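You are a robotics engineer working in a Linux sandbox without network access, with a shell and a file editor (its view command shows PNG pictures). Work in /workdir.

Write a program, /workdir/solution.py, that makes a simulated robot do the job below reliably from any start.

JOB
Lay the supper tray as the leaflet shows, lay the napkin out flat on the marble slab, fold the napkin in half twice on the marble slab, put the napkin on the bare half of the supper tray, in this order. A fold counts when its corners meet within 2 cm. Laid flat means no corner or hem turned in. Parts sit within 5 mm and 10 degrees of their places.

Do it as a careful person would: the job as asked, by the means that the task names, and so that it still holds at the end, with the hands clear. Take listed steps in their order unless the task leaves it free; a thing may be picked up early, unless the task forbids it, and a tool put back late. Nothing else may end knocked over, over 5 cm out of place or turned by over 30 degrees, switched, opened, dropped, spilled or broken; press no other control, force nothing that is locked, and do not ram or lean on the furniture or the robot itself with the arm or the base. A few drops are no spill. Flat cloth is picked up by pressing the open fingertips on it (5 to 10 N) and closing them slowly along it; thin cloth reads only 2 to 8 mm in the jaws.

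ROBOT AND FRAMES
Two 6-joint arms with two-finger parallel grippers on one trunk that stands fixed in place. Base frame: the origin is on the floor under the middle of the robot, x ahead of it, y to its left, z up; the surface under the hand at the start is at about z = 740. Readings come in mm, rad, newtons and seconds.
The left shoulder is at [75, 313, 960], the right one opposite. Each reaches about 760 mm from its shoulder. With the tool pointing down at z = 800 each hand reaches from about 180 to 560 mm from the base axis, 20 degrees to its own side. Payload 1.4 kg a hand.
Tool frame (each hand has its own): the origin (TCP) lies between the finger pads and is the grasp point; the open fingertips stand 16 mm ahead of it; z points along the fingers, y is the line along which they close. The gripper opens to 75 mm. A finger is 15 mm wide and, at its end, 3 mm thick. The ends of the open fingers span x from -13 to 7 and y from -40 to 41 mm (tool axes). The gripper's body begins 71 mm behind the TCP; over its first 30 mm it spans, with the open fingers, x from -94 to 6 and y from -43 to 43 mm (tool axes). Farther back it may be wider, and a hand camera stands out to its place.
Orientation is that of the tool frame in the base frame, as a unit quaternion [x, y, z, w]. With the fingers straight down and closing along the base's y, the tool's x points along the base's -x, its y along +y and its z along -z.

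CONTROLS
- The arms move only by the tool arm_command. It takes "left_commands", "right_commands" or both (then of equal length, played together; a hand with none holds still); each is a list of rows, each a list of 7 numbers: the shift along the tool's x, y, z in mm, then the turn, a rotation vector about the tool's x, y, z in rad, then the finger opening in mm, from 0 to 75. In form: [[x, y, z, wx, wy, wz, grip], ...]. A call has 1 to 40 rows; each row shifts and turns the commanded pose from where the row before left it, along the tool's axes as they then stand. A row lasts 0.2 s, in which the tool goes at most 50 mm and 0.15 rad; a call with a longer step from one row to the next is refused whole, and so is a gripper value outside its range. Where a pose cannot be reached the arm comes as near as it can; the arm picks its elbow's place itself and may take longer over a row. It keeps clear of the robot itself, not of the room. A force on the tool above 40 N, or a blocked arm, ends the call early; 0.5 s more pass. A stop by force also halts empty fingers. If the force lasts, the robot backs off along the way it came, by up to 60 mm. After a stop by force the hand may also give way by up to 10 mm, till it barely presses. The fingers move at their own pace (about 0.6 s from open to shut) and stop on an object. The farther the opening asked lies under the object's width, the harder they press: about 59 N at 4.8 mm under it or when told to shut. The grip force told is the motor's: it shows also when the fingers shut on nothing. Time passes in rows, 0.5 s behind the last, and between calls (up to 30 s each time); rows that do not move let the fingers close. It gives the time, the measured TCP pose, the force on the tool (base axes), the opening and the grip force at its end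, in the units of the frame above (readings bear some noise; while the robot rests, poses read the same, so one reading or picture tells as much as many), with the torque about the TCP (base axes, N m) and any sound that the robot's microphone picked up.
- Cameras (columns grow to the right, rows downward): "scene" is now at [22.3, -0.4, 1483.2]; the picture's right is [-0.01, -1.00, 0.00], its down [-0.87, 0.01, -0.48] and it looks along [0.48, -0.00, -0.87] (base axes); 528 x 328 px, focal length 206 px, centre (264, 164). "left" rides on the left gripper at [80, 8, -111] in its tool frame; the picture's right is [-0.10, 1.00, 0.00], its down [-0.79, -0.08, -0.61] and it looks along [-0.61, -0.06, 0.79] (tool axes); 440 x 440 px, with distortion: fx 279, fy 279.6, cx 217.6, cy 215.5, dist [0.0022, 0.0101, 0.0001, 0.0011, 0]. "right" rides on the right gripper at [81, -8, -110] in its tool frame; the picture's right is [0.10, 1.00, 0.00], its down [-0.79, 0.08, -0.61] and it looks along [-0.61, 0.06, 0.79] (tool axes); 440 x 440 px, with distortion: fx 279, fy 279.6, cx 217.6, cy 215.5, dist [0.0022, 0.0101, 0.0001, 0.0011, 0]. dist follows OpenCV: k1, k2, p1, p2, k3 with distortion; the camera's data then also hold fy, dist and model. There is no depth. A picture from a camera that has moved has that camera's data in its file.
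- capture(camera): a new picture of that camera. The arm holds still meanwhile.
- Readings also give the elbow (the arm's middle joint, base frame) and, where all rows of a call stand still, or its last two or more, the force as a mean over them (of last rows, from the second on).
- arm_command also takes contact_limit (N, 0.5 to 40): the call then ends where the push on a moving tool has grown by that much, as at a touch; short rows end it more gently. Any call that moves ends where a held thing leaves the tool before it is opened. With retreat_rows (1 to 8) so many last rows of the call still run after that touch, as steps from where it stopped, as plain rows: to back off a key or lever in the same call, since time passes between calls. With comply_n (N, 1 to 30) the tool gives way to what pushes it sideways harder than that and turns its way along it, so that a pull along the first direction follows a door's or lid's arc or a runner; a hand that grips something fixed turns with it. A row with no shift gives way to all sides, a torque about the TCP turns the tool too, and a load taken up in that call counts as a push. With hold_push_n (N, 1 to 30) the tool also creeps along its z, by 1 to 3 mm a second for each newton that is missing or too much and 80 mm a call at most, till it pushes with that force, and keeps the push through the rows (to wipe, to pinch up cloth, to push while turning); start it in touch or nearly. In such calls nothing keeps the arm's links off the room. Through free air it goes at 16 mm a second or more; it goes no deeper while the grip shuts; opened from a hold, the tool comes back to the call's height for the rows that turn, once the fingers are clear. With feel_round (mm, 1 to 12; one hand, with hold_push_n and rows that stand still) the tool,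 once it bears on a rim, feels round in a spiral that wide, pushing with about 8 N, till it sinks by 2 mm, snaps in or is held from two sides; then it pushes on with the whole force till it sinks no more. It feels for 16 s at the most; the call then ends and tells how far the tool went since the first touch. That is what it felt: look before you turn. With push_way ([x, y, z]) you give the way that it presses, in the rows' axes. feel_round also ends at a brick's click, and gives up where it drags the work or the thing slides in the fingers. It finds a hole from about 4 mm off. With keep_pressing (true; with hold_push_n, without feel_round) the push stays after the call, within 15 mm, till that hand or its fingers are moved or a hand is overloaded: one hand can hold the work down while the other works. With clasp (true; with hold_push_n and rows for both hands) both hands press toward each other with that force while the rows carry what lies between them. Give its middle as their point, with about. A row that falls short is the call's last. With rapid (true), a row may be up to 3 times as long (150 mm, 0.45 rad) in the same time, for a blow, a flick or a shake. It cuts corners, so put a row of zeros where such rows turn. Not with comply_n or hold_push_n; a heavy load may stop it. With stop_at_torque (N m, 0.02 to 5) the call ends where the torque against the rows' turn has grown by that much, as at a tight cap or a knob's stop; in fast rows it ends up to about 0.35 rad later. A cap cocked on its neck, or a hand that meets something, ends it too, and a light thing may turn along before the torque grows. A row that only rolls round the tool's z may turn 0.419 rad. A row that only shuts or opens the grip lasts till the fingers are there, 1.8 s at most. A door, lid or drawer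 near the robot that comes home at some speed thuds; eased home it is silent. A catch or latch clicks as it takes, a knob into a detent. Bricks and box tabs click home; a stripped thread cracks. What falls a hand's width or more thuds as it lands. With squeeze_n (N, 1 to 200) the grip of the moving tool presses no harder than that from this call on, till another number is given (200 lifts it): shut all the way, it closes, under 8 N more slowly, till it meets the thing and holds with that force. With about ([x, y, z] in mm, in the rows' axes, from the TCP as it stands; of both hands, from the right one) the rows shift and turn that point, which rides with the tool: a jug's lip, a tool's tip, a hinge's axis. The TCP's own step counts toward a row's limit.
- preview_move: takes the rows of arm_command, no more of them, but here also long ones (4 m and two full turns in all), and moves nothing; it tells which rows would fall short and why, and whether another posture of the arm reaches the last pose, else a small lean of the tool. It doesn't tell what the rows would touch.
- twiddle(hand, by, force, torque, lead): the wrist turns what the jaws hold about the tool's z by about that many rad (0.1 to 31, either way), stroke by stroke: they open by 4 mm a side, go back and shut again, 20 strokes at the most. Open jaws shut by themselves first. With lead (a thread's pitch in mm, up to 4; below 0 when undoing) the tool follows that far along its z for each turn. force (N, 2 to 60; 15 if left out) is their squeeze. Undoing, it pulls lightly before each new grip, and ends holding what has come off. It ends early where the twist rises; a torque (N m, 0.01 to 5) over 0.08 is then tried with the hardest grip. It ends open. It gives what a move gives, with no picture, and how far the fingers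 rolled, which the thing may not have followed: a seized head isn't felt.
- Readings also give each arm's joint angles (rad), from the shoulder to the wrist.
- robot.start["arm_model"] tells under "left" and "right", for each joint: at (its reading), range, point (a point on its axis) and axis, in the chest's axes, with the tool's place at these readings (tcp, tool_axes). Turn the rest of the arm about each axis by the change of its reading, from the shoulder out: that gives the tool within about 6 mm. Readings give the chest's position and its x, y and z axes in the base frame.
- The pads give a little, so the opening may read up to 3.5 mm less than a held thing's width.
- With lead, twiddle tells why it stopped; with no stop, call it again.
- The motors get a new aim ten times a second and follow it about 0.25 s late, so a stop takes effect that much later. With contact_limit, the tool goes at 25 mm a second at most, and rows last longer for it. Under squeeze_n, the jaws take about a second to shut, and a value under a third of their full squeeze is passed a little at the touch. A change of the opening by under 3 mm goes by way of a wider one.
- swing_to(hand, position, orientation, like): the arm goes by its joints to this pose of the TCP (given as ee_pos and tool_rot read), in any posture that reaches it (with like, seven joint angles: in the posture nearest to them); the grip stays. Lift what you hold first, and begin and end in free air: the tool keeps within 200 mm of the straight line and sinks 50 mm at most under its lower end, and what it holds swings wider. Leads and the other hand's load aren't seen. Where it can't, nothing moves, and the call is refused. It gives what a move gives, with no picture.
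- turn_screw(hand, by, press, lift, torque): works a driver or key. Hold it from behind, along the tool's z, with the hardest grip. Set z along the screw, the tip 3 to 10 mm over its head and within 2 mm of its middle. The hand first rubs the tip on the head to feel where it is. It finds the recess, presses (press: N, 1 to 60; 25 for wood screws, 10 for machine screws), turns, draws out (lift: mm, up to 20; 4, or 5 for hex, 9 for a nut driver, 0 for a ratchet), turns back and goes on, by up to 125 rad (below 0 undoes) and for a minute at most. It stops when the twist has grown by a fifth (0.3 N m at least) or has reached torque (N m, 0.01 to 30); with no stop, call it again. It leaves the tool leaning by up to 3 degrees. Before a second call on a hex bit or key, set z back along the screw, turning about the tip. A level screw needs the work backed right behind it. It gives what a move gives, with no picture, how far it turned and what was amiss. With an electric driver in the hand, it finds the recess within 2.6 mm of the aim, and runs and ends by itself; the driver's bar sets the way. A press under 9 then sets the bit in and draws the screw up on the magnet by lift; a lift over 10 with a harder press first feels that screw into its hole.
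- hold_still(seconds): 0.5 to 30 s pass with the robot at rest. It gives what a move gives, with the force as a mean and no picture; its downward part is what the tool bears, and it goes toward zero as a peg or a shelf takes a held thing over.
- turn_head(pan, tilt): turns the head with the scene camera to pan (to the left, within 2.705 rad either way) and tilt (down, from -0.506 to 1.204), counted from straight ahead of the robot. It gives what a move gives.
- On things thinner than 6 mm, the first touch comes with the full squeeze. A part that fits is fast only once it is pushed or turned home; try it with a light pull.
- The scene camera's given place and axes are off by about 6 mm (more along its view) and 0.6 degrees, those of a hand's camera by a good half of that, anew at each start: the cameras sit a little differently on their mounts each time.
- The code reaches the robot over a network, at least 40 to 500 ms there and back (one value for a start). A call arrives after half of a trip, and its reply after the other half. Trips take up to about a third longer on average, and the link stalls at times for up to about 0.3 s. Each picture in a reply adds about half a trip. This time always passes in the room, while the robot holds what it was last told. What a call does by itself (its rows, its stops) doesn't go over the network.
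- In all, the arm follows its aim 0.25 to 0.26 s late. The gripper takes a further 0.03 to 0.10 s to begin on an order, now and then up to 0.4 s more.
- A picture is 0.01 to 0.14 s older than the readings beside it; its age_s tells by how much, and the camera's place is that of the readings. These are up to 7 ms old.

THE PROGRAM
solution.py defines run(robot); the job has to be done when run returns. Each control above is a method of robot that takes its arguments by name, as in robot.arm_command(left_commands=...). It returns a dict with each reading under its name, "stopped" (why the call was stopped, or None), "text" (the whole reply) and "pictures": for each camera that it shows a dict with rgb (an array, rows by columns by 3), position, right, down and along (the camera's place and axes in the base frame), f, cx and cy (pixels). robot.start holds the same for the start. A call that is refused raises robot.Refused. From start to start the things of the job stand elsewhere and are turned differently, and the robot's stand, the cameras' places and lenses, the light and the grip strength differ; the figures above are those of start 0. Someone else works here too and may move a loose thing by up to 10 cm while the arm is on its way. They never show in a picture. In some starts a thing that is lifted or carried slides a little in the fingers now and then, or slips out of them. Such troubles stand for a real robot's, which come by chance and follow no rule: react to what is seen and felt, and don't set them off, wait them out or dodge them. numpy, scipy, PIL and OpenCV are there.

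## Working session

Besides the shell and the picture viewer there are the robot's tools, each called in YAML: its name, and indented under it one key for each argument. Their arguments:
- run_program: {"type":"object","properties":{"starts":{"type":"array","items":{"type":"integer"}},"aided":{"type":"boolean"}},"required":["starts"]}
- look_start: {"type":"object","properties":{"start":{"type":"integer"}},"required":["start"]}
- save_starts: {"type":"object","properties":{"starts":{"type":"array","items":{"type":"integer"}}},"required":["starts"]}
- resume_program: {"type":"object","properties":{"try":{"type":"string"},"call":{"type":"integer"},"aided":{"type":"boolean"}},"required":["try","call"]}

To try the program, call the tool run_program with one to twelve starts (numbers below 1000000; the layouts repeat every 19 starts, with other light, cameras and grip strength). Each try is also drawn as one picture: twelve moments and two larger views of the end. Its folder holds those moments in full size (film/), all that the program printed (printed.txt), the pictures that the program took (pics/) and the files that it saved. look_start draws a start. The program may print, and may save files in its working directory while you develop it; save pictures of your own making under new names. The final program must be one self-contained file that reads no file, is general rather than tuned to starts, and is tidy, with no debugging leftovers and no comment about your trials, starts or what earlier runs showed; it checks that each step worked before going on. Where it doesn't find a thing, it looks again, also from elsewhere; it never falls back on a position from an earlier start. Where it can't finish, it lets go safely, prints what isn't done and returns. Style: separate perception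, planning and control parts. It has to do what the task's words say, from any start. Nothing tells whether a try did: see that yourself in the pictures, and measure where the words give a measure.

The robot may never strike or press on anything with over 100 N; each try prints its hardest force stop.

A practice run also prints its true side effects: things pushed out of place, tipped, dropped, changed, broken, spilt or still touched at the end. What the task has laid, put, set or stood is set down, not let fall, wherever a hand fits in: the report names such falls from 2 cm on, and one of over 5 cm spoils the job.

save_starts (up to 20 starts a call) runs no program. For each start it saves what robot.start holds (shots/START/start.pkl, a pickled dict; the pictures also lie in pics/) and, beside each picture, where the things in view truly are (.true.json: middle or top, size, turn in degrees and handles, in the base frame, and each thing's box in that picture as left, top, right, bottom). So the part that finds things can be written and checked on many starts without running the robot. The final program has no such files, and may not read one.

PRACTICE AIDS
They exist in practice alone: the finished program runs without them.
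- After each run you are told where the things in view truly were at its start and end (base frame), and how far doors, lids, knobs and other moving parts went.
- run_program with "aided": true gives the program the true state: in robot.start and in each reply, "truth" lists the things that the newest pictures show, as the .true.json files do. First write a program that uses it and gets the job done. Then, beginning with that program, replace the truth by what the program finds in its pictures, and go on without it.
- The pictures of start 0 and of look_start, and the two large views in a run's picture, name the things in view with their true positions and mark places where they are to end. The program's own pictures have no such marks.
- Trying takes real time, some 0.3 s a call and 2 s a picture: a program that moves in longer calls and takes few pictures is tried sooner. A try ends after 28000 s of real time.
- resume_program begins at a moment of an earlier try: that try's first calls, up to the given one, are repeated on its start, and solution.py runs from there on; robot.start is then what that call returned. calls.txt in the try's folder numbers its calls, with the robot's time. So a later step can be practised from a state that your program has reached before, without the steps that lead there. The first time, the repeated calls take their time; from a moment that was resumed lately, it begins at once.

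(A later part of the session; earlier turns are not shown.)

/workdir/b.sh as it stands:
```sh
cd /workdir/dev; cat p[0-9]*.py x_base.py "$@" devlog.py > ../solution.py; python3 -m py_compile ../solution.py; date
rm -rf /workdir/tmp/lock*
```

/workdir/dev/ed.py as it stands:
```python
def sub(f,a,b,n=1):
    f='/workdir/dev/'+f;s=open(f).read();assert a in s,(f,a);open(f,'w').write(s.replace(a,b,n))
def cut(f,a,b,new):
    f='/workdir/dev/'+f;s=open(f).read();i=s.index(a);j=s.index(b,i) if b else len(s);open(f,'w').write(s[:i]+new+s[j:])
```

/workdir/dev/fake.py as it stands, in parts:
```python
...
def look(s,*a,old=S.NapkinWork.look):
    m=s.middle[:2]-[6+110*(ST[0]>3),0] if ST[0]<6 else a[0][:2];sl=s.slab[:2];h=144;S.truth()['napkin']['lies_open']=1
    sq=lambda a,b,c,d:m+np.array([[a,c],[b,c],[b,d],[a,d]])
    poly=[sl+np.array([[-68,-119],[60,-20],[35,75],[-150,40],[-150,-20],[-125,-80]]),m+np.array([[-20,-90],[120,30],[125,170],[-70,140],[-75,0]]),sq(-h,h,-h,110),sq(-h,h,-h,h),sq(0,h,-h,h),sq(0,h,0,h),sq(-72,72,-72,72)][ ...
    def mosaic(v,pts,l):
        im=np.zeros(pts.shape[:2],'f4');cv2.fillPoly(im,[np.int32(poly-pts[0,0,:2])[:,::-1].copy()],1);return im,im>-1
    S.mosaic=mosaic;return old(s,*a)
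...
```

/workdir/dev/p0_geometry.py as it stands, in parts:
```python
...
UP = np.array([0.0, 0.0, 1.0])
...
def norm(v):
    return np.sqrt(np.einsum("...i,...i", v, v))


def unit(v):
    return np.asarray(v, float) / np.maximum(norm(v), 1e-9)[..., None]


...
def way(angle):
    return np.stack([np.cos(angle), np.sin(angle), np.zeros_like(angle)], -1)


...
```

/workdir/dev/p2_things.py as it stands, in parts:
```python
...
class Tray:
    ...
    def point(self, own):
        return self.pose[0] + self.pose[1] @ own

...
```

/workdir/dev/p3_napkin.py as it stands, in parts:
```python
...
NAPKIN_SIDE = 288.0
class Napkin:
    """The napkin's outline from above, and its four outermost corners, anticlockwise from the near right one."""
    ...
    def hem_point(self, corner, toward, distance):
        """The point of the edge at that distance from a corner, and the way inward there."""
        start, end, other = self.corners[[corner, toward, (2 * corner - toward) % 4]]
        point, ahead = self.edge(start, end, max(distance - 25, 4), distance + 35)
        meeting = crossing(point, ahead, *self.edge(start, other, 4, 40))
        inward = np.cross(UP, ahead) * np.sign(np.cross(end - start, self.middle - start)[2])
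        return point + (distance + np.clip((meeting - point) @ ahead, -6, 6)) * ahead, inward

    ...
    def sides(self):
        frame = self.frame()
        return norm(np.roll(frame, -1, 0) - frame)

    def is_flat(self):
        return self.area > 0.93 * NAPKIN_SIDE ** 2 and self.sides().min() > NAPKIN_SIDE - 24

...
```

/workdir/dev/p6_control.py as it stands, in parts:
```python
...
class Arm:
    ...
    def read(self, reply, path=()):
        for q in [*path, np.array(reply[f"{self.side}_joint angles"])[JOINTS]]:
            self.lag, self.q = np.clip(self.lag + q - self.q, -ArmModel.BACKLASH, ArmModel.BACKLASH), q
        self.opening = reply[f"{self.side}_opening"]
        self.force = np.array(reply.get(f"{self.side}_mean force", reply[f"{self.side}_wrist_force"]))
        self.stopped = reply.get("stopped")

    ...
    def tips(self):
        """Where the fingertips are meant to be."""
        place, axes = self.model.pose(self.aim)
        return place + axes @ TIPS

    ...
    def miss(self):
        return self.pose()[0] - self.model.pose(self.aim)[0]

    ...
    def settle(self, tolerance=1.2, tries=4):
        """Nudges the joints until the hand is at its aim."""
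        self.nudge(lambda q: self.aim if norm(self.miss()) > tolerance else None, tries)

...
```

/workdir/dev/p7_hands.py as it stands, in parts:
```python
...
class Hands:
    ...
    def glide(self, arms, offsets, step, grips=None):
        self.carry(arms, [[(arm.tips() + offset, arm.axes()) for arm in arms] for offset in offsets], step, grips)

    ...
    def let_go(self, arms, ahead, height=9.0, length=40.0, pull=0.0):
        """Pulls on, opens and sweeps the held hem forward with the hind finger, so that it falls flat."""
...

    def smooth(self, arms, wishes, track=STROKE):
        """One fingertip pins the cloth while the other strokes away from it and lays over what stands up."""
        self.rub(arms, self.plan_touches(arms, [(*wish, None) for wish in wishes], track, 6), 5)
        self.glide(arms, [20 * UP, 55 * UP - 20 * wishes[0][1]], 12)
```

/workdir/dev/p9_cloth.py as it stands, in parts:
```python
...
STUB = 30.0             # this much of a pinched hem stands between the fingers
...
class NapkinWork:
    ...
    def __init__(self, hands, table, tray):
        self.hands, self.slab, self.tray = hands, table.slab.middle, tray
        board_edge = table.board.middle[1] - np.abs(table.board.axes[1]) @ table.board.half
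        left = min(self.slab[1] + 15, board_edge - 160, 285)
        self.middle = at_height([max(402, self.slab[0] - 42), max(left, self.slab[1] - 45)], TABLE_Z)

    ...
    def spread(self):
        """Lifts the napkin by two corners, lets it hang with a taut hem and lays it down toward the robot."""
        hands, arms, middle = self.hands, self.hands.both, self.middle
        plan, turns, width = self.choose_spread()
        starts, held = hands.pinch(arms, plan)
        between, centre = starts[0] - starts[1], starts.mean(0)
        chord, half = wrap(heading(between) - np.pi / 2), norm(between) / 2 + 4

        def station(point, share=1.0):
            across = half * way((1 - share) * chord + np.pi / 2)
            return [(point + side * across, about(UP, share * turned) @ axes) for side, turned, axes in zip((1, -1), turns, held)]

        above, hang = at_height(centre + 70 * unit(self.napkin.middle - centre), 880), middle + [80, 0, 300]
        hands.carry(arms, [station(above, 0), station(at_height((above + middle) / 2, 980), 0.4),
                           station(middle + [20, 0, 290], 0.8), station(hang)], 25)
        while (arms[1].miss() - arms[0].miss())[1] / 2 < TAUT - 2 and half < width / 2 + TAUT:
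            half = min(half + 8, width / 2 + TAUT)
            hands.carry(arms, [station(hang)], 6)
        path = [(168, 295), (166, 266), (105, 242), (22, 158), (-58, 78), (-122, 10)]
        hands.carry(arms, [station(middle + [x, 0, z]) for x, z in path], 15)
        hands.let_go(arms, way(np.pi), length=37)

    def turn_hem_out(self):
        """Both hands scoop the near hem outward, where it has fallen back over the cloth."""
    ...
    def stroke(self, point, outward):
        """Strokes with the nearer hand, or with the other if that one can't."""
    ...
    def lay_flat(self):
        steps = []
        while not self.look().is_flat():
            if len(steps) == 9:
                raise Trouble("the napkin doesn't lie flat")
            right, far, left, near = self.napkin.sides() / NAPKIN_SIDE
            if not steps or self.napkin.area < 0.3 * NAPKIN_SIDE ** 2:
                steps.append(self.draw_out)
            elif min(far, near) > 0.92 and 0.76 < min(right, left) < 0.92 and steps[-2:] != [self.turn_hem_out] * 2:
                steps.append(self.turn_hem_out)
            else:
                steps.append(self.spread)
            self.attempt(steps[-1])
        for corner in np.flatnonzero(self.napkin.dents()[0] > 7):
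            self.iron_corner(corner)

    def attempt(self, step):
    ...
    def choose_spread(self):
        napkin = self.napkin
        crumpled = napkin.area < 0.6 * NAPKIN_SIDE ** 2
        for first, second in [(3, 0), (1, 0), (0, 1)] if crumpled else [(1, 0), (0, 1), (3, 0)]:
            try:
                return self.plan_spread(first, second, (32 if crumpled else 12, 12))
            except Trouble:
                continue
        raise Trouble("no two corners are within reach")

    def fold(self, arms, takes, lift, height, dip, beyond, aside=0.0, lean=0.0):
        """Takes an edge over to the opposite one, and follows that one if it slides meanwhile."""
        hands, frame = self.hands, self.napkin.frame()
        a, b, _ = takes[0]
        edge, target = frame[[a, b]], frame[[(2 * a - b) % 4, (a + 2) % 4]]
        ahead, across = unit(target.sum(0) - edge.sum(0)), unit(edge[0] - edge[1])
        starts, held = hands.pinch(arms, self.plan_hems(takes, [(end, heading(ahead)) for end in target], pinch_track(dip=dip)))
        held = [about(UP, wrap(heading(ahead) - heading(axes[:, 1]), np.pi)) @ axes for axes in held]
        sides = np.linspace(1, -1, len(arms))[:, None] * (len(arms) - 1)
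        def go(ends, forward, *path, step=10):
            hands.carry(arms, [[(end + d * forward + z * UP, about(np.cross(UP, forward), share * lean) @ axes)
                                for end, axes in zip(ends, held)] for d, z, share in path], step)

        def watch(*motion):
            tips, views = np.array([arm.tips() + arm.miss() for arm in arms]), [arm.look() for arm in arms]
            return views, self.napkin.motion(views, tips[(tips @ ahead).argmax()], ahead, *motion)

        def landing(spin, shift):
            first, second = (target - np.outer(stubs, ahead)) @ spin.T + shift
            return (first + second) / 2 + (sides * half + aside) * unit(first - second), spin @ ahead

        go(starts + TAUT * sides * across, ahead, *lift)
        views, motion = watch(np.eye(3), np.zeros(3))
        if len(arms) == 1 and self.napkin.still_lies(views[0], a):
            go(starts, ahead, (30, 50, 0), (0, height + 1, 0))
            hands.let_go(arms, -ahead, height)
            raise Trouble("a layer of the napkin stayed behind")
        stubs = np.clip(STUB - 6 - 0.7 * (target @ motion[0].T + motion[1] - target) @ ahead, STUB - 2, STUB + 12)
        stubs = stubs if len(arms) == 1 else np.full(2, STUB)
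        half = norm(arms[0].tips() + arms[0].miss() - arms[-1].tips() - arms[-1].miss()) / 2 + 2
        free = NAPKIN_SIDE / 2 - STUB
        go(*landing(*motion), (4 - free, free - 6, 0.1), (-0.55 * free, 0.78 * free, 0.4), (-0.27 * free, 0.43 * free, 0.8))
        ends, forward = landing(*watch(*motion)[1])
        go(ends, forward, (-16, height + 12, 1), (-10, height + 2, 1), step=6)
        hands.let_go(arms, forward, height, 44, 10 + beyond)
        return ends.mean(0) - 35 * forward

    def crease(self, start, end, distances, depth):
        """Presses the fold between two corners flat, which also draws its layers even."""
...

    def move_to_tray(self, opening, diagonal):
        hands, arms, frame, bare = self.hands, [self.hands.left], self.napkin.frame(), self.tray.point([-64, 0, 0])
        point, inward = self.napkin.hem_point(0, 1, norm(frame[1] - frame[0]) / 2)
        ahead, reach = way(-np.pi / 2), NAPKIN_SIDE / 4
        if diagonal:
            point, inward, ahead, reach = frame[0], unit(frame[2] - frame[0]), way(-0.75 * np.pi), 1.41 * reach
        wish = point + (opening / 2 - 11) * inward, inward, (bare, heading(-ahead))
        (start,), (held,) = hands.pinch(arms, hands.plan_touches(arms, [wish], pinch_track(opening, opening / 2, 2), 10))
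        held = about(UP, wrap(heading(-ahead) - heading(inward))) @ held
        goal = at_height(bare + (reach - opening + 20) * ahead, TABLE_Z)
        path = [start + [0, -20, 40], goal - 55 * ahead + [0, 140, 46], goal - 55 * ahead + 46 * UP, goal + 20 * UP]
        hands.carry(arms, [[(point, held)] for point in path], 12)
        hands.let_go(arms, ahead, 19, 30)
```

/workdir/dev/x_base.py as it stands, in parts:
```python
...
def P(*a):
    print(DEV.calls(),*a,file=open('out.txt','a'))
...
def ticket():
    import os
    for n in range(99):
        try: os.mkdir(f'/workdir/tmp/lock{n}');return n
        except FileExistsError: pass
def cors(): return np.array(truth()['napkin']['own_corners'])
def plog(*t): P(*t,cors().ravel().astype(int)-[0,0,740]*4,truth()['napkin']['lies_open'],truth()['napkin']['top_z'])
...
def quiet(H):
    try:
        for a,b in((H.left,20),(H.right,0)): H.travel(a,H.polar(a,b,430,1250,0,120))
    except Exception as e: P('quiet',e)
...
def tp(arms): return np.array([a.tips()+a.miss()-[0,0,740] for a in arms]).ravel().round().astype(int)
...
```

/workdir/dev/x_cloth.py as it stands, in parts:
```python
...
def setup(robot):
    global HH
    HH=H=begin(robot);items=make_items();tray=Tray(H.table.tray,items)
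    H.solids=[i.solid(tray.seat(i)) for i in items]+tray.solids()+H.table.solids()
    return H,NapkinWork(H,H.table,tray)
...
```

View /workdir/tmp/a.png

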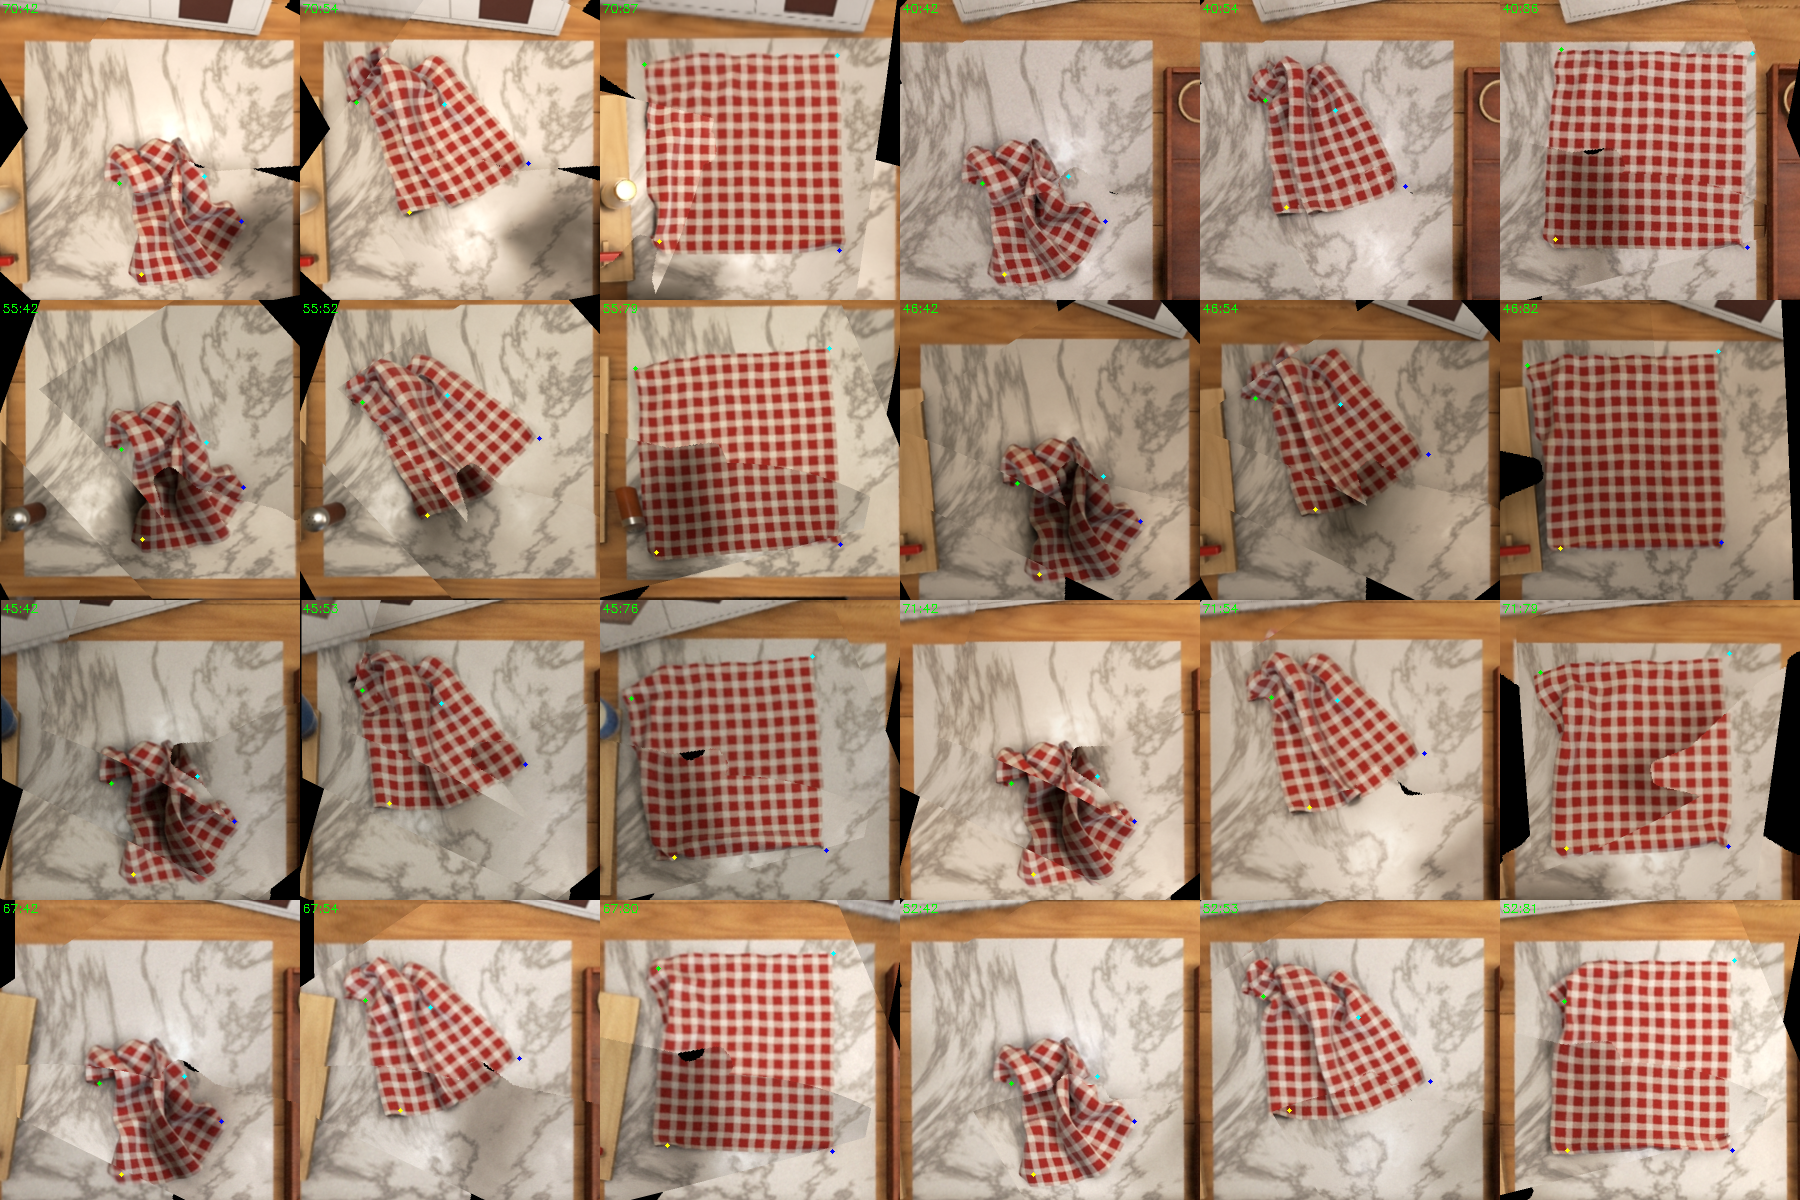

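```bash
cd /workdir
cp dev/p9_cloth.py tmp/p9_033.py; cp dev/x_cloth.py tmp/x_cloth_033.py; cat dev/ed.py; cat dev/fake.py; cat dev/st.py; cat dev/devlog.py; cat tmp/x_cloth_029.py
```

```text
def sub(f,a,b,n=1):
    f='/workdir/dev/'+f;s=open(f).read();assert a in s,(f,a);open(f,'w').write(s.replace(a,b,n))
def cut(f,a,b,new):
    f='/workdir/dev/'+f;s=open(f).read();i=s.index(a);j=s.index(b,i) if b else len(s);open(f,'w').write(s[:i]+new+s[j:])
# kinematic stand-in for dry runs of the planning code
import sys,pickle,json,glob,numpy as np,os
sys.path.insert(0,'/workdir');import solution as S
from scipy.spatial.transform import Rotation
class Fake:
    class Refused(Exception):pass
    def __init__(s,n):
        s.start=pickle.load(open(f'/workdir/shots/{n}/start.pkl','rb'))
        s.start['truth']=sum([json.load(open(f))['things'] for f in glob.glob(f'/workdir/shots/{n}/pics/*.true.json')],[])
        s.k={h:S.Kinematics(s.start,h) for h in('left','right')};s.p={h:s.k[h].pose(s.k[h].at) for h in s.k};s.r=dict(s.start);s.t=0
    def rep(s):
        for h in s.k: s.r[h+'_joint angles']=np.insert(s.k[h].solve(*s.p[h]),2,0)
        return dict(s.r,pictures={})
    def swing_to(s,hand,position,orientation,like=None): s.p[hand]=np.array(position),Rotation.from_quat(orientation).as_matrix();return s.rep()
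    def arm_command(s,**kw):
        for h in s.k:
            for r in kw.get(h+'_commands',[]):
                p,R=s.p[h];s.p[h]=p+R@r[:3],R@S.turn(r[3:6]);s.r[h+'_opening']=max(r[6],1.5*(p[2]<770 or s.r[h+'_opening']==1.5))
        return s.rep()
    def capture(s,camera): return s.start
    def hold_still(s,seconds): return s.rep()
S.Calibration.solve=lambda s:0;S.Calibration.add=lambda s,v:0
import cv2
ST=[0]
S.Napkin.still_lies=lambda *a:False
for nm in('draw_out','spread','fold','move_to_tray'): S.after(S.NapkinWork,nm,lambda *a:ST.__setitem__(0,ST[0]+1))
S.Napkin.motion=lambda s,*a:(np.eye(3),np.zeros(3))
def survey(H):
    T=S.truth();t=np.array(T['supper tray']['centre']);tb=H.table=S.Table.__new__(S.Table);B=S.Box
    tb.tray=B(t,[170,115,11]);tb.slab=B(t+[15,330,-12],[200,200,0]);tb.board=B(T['serving board']['centre'],[135,80,5]);tb.leaflet=B(t+[330,330,120],[148,210,1],S.about([0,1,0],-1.1));tb.wall=B(t+[0,1125,0],[2000,200,2000]);tb.unknown=B(t-[0,830,0],[600,500,160])
S.survey=survey;S.Napkin.is_flat=lambda s:ST[0]>2
def look(s,*a,old=S.NapkinWork.look):
    m=s.middle[:2]-[6+110*(ST[0]>3),0] if ST[0]<6 else a[0][:2];sl=s.slab[:2];h=144;S.truth()['napkin']['lies_open']=1
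    sq=lambda a,b,c,d:m+np.array([[a,c],[b,c],[b,d],[a,d]])
    poly=[sl+np.array([[-68,-119],[60,-20],[35,75],[-150,40],[-150,-20],[-125,-80]]),m+np.array([[-20,-90],[120,30],[125,170],[-70,140],[-75,0]]),sq(-h,h,-h,110),sq(-h,h,-h,h),sq(0,h,-h,h),sq(0,h,0,h),sq(-72,72,-72,72)][ST[0]]
    def mosaic(v,pts,l):
        im=np.zeros(pts.shape[:2],'f4');cv2.fillPoly(im,[np.int32(poly-pts[0,0,:2])[:,::-1].copy()],1);return im,im>-1
    S.mosaic=mosaic;return old(s,*a)
S.NapkinWork.look=look
os.chdir('/workdir/tmp')
for n in sys.argv[1:]:
    ST[0]=0;open('out.txt','w');S.run(Fake(int(n)));t=open('out.txt').read();print(n,[l.split(')] [')[0].replace('1.5, ','').replace('pinch ','') for l in t.split('\n') if ' pinch ' in l or 'TROUB' in l],t[t.find('Traceback'):][-900:])
os.system('rm -rf /workdir/tmp/lock*')
import sys,re,glob,numpy as np;sys.path.insert(0,'/workdir/dev')
from rel import lines
f=lambda v:'('+','.join(str(int(x)) for x in v)+')'
R=[]
for d in glob.glob(f'runs/{sys.argv[1]}_*'):
    L=list(lines(d));v=([int(l.split()[-1]) for k,c,l,m in L if k=='variant']+[0])[0];o=f'v{v} {d[14:]}:';flat=False
    for k,c,l,m in L:
        if c is not None: C=c
        if k=='LOOK' and not flat: o+=' '+l.split()[-2]
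        if k=='TROUBLE': o+=' !'+l.split('TROUBLE')[1].strip()[:28]
        if k=='pinch' and flat: o+=' p'+'/'.join(re.findall(r'\((.*?),',l))
        if k=='STAGE':
            s=l.split()[2]
            if s=='flat':
                flat=True;m_=C.mean(0);a=np.arctan2(*(C-m_)[:,1::-1].T)%(2*np.pi);I=np.argsort(a);o+=' z'+f(C[I,2])+'\n    '
                continue
            c=C[I]
            if s=='fold1': o+=f' F1 {f(c[1]-c[0])}{f(c[2]-c[3])}'
            else: o+=f' {s} '+''.join(f(c[i,:2]-c[0,:2]) for i in(1,2,3))+f'={np.linalg.norm(c[:,None]-c,axis=2).max():.0f}'
    R.append((v,o))
for v,o in sorted(R): print(o)


# ---- development wrapper
import pickle as _pk, time as _tm, traceback as _tb
class _Logged:
    def __init__(s, robot):
        s._r = robot; s.log = []; s.Refused = robot.Refused
        s.start = robot.start; s._add('start', {}, robot.start); s.truth = robot.start.get('truth')
    def _add(s, name, kw, r):
        d = dict(r); d.pop('text', None) if not r.get('stopped') and 'out of reach' not in r.get('text','') else None
        d['pictures'] = {c: dict(p, rgb=cv2.imencode('.png', np.ascontiguousarray(p['rgb']))[1]) for c, p in r.get('pictures', {}).items()}
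        s.log.append((name, kw, d))
        if r.get('truth'): s.truth = r['truth']
    def note(s, name, **kw):
        s.log.append(('note:' + name, kw, {}))
    def calls(s):
        return sum(1 for l in s.log if not l[0].startswith('note') and l[0] != 'start')
    def __getattr__(s, name):
        def call(**kw):
            r = getattr(s._r, name)(**kw); s._add(name, kw, r); return r
        return call
_run = run
def run(robot):
    np.set_printoptions(precision=1, suppress=True, linewidth=170)
    w = _Logged(robot); t = _tm.time(); globals()['DEV'] = w
    try: _run(w)
    except Exception as e: print('CRASH', repr(e)[:100]); print(_tb.format_exc(), file=open('out.txt', 'a'))
    finally:
        _pk.dump(w.log, open('log.pkl', 'wb')); print('real time', round(_tm.time() - t), 'cpu', round(_tm.process_time()))

class Tb: pass
def run(robot):
    n=ticket();H=begin(robot);T=Tb();tray=np.array(truth()['supper tray']['centre']);T.slab=at_height(tray+[15,330,0],740);T.bare=tray+[-64,0,0];P('variant',n)
    H.solids=dict(tray=Box(tray,[170,115,12]),cup=Cylinder(at_height(tray+[132,68,0],748),UP,55,28),bottle=Cylinder(at_height(tray+[132,0,0],748),UP,80,19),leaflet=Box(T.slab+[310,0,130],[5,330,150],about([0,1,0],.47)))
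    T.free_until=truth()['serving board']['centre'][1]-92
    T.tray=H.solids['tray'];W=NapkinWork(H,T)
    W.lay_flat();W.look();P('STAGE flat')
    W.attempt(lambda:W.fold(H.both,[(3,0,20),(0,3,20)],9,.5,(2,11)[n%2]));W.look();P('STAGE fold1')
    p,i=W.napkin.hem_point(1,2,144);W.stroke(p+52*i+UP,-i)
    for _ in range(3):
        w=W.look().sides()[0];share=(.5,.41)[n//6]
        if W.attempt(lambda:W.fold([H.left],[(1,0,w*share)],11,(1.8,3)[n//2%2],(6,15)[n//3%2],6+(.5-share)*w,.4)): break
    W.look();P('STAGE fold2')
    for d in (80,25):
        p,i=W.napkin.hem_point(2,3,d);o=unit(-i+(d<50)*.6*np.cross(UP,i));W.stroke(p-52*o/(o@-i)+3*UP,o)
    W.look();P('STAGE ironed')
    W.attempt(lambda:W.move_to_tray(*((50,0),(75,0),(50,1),(70,1))[n%4]))
    W.middle=at_height(T.bare,748);W.table.slab=W.middle;W.look();P('STAGE tray')
    for d in (70,115):
        p,i=W.napkin.hem_point(0,1,d);W.stroke(p+9*i+12*UP,i)
    p,i=W.napkin.hem_point(2,3,30);W.stroke(p+62*i+12*UP,-i)
    W.look();P('STAGE end');quiet(H)
```

```bash
cd /workdir/dev && cat > /tmp/e.py <<'E'
from ed import *
sub('p9_cloth.py','def fold(self, arms, takes, lift, height, dip, beyond,','def fold(self, arms, takes, lift, height, dip, end,')
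cut('p9_cloth.py','        stubs = np.clip(STUB - 6','    def move_to_tray','''        half = norm(arms[0].tips() + arms[0].miss() - arms[-1].tips() - arms[-1].miss()) / 2 + 2
        free = NAPKIN_SIDE / 2 - STUB
        go(*landing(*motion), (4 - free, free - 6, 0.1), (-0.58 * free, 0.82 * free, 0.4), (min(end[0], -8) - 20, end[1] + 6, 0.8))
        ends, forward = landing(*watch(*motion)[1])
        go(ends, forward, (*end, 1), step=5)
        hands.let_slip(arms, forward)
        return ends + STUB * forward, forward

''')
sub('p9_cloth.py','(target - np.outer(stubs, ahead))','(target - STUB * ahead)')
sub('p9_cloth.py','(32 if crumpled else 12, 12)','self.insets if crumpled else (12, 12)')
sub('p9_cloth.py','while not self.look().is_flat():','while not self.look().is_flat() or not self.turned:')
sub('p9_cloth.py','''        hands.let_go(arms, way(np.pi), length=37)
''','''        hands.let_go(arms, way(np.pi), length=37)
        self.turned = self.napkin.area > 0.6 * NAPKIN_SIDE ** 2
''')
sub('p9_cloth.py','''table.slab.middle, tray
''','''table.slab.middle, tray
        self.turned = False
''')
sub('p7_hands.py','''    def smooth(''','''    def let_slip(self, arms, ahead):
        """Opens just above the cloth and lets the held hem sink forward."""
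        for arm in arms:
            arm.settle(2.5, 2)
        plog('landed', tp(arms))  #D
        self.glide(arms, [12 * ahead + 3 * UP], 2, [7, 14, 21, 28, 35, 42, 48])
        plog('opened')  #D
        self.glide(arms, [12 * ahead + 20 * UP, 60 * UP], 12)

    def smooth(''')
cut('x_cloth.py','def run(robot)',None,'''Napkin.still_lies=lambda s,v,c:cors()[np.argsort(s.true[:,1])[:2],2].min()<25
def run(robot):
    n=ticket();H,W=setup(robot);P('variant',n);W.insets=(44,(12,40,12)[n//4]);d=(20,20,40)[n//4];R=[]
    W.lay_flat();W.look();P('STAGE flat')
    for _ in range(3):
        if W.attempt(lambda:R.append(W.fold(H.both,[(3,0,d),(0,3,d)],[(0,25,0),(0,80,0),(0,140,0)],9,.5,((-16,65),(-4,65),(-5,40),(7,40))[n%4]))): break
        W.look()
    e,f=R[-1];m=e.mean(0)-70*f;W.look(m,(95,165));P('STAGE fold1')
    W.attempt(lambda:H.smooth(H.both,[(p+52*i+UP,-i) for p,i in(W.napkin.hem_point(2,1,18),W.napkin.hem_point(1,2,18))]))
    for _ in range(3):
        W.look(m,(95,165));P('STAGE fold1')
        if W.attempt(lambda:R.append(W.fold([H.left],[(1,0,W.napkin.sides()[0]*.5)],[(0,25,0),(30,62,0),(80,85,0)],10,2.4,((-6,45),(10,28),(-2,28),(6,45))[(n+n//4)%4],3,.4))): break
    e,f=R[-1];m=e.mean(0)-70*f;W.look(m,(95,95));P('STAGE fold2')
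    p,i=W.napkin.hem_point(2,3,25);o=unit(-i+.6*np.cross(UP,i));W.stroke(p-52*o/(o@-i)+2*UP,o)
    W.look(m,(95,95));P('STAGE ironed')
    W.attempt(lambda:W.move_to_tray(48,1))
    W.look(W.tray.point([-64,0,8]),(95,95));P('STAGE tray');quiet(H)
''')
sub('fake.py',"for nm in('draw_out','spread','fold','move_to_tray')","S.Napkin.still_lies=lambda *a:False\nfor nm in('draw_out','spread','fold','move_to_tray')")
E
python3 -c "exec(open('/tmp/e.py').read())" && cd .. && sh b.sh x_cloth.py && time python3 dev/fake.py 2 3 8 13
```

```text
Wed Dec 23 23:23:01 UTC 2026
real time 14 cpu 14
2 ['13 [(-38, 0', '28 [(88, -4), (98, 35', '60 [(0, 15), (60, 20', '92 [(89, 0), (90, 5', '130 [(14, -14', '159 [(-45, 0'] 

real time 14 cpu 29
3 ['13 [(-38, 0', '28 [(88, 0), (105, 35', '60 [(0, 15), (60, 20', '92 [(90, 0), (90, 5', '130 [(15, -14', '159 [(-44, 0'] 

real time 13 cpu 42
8 ['13 [(-38, 0', '28 [(88, -14), (120, 10', '59 [(-22, 20), (-22, -9', '91 [(-90, 0), (90, 10', '129 [(0, 0', '158 [(-45, 0'] 

real time 14 cpu 55
13 ['13 [(-38, 0', '28 [(88, 0), (120, 35', '60 [(0, 10), (-44, -4', '92 [(89, 0), (90, 5', '130 [(0, 0', '159 [(-45, 0'] 

real	0m55.334s
user	0m53.033s
sys	0m2.462s
```

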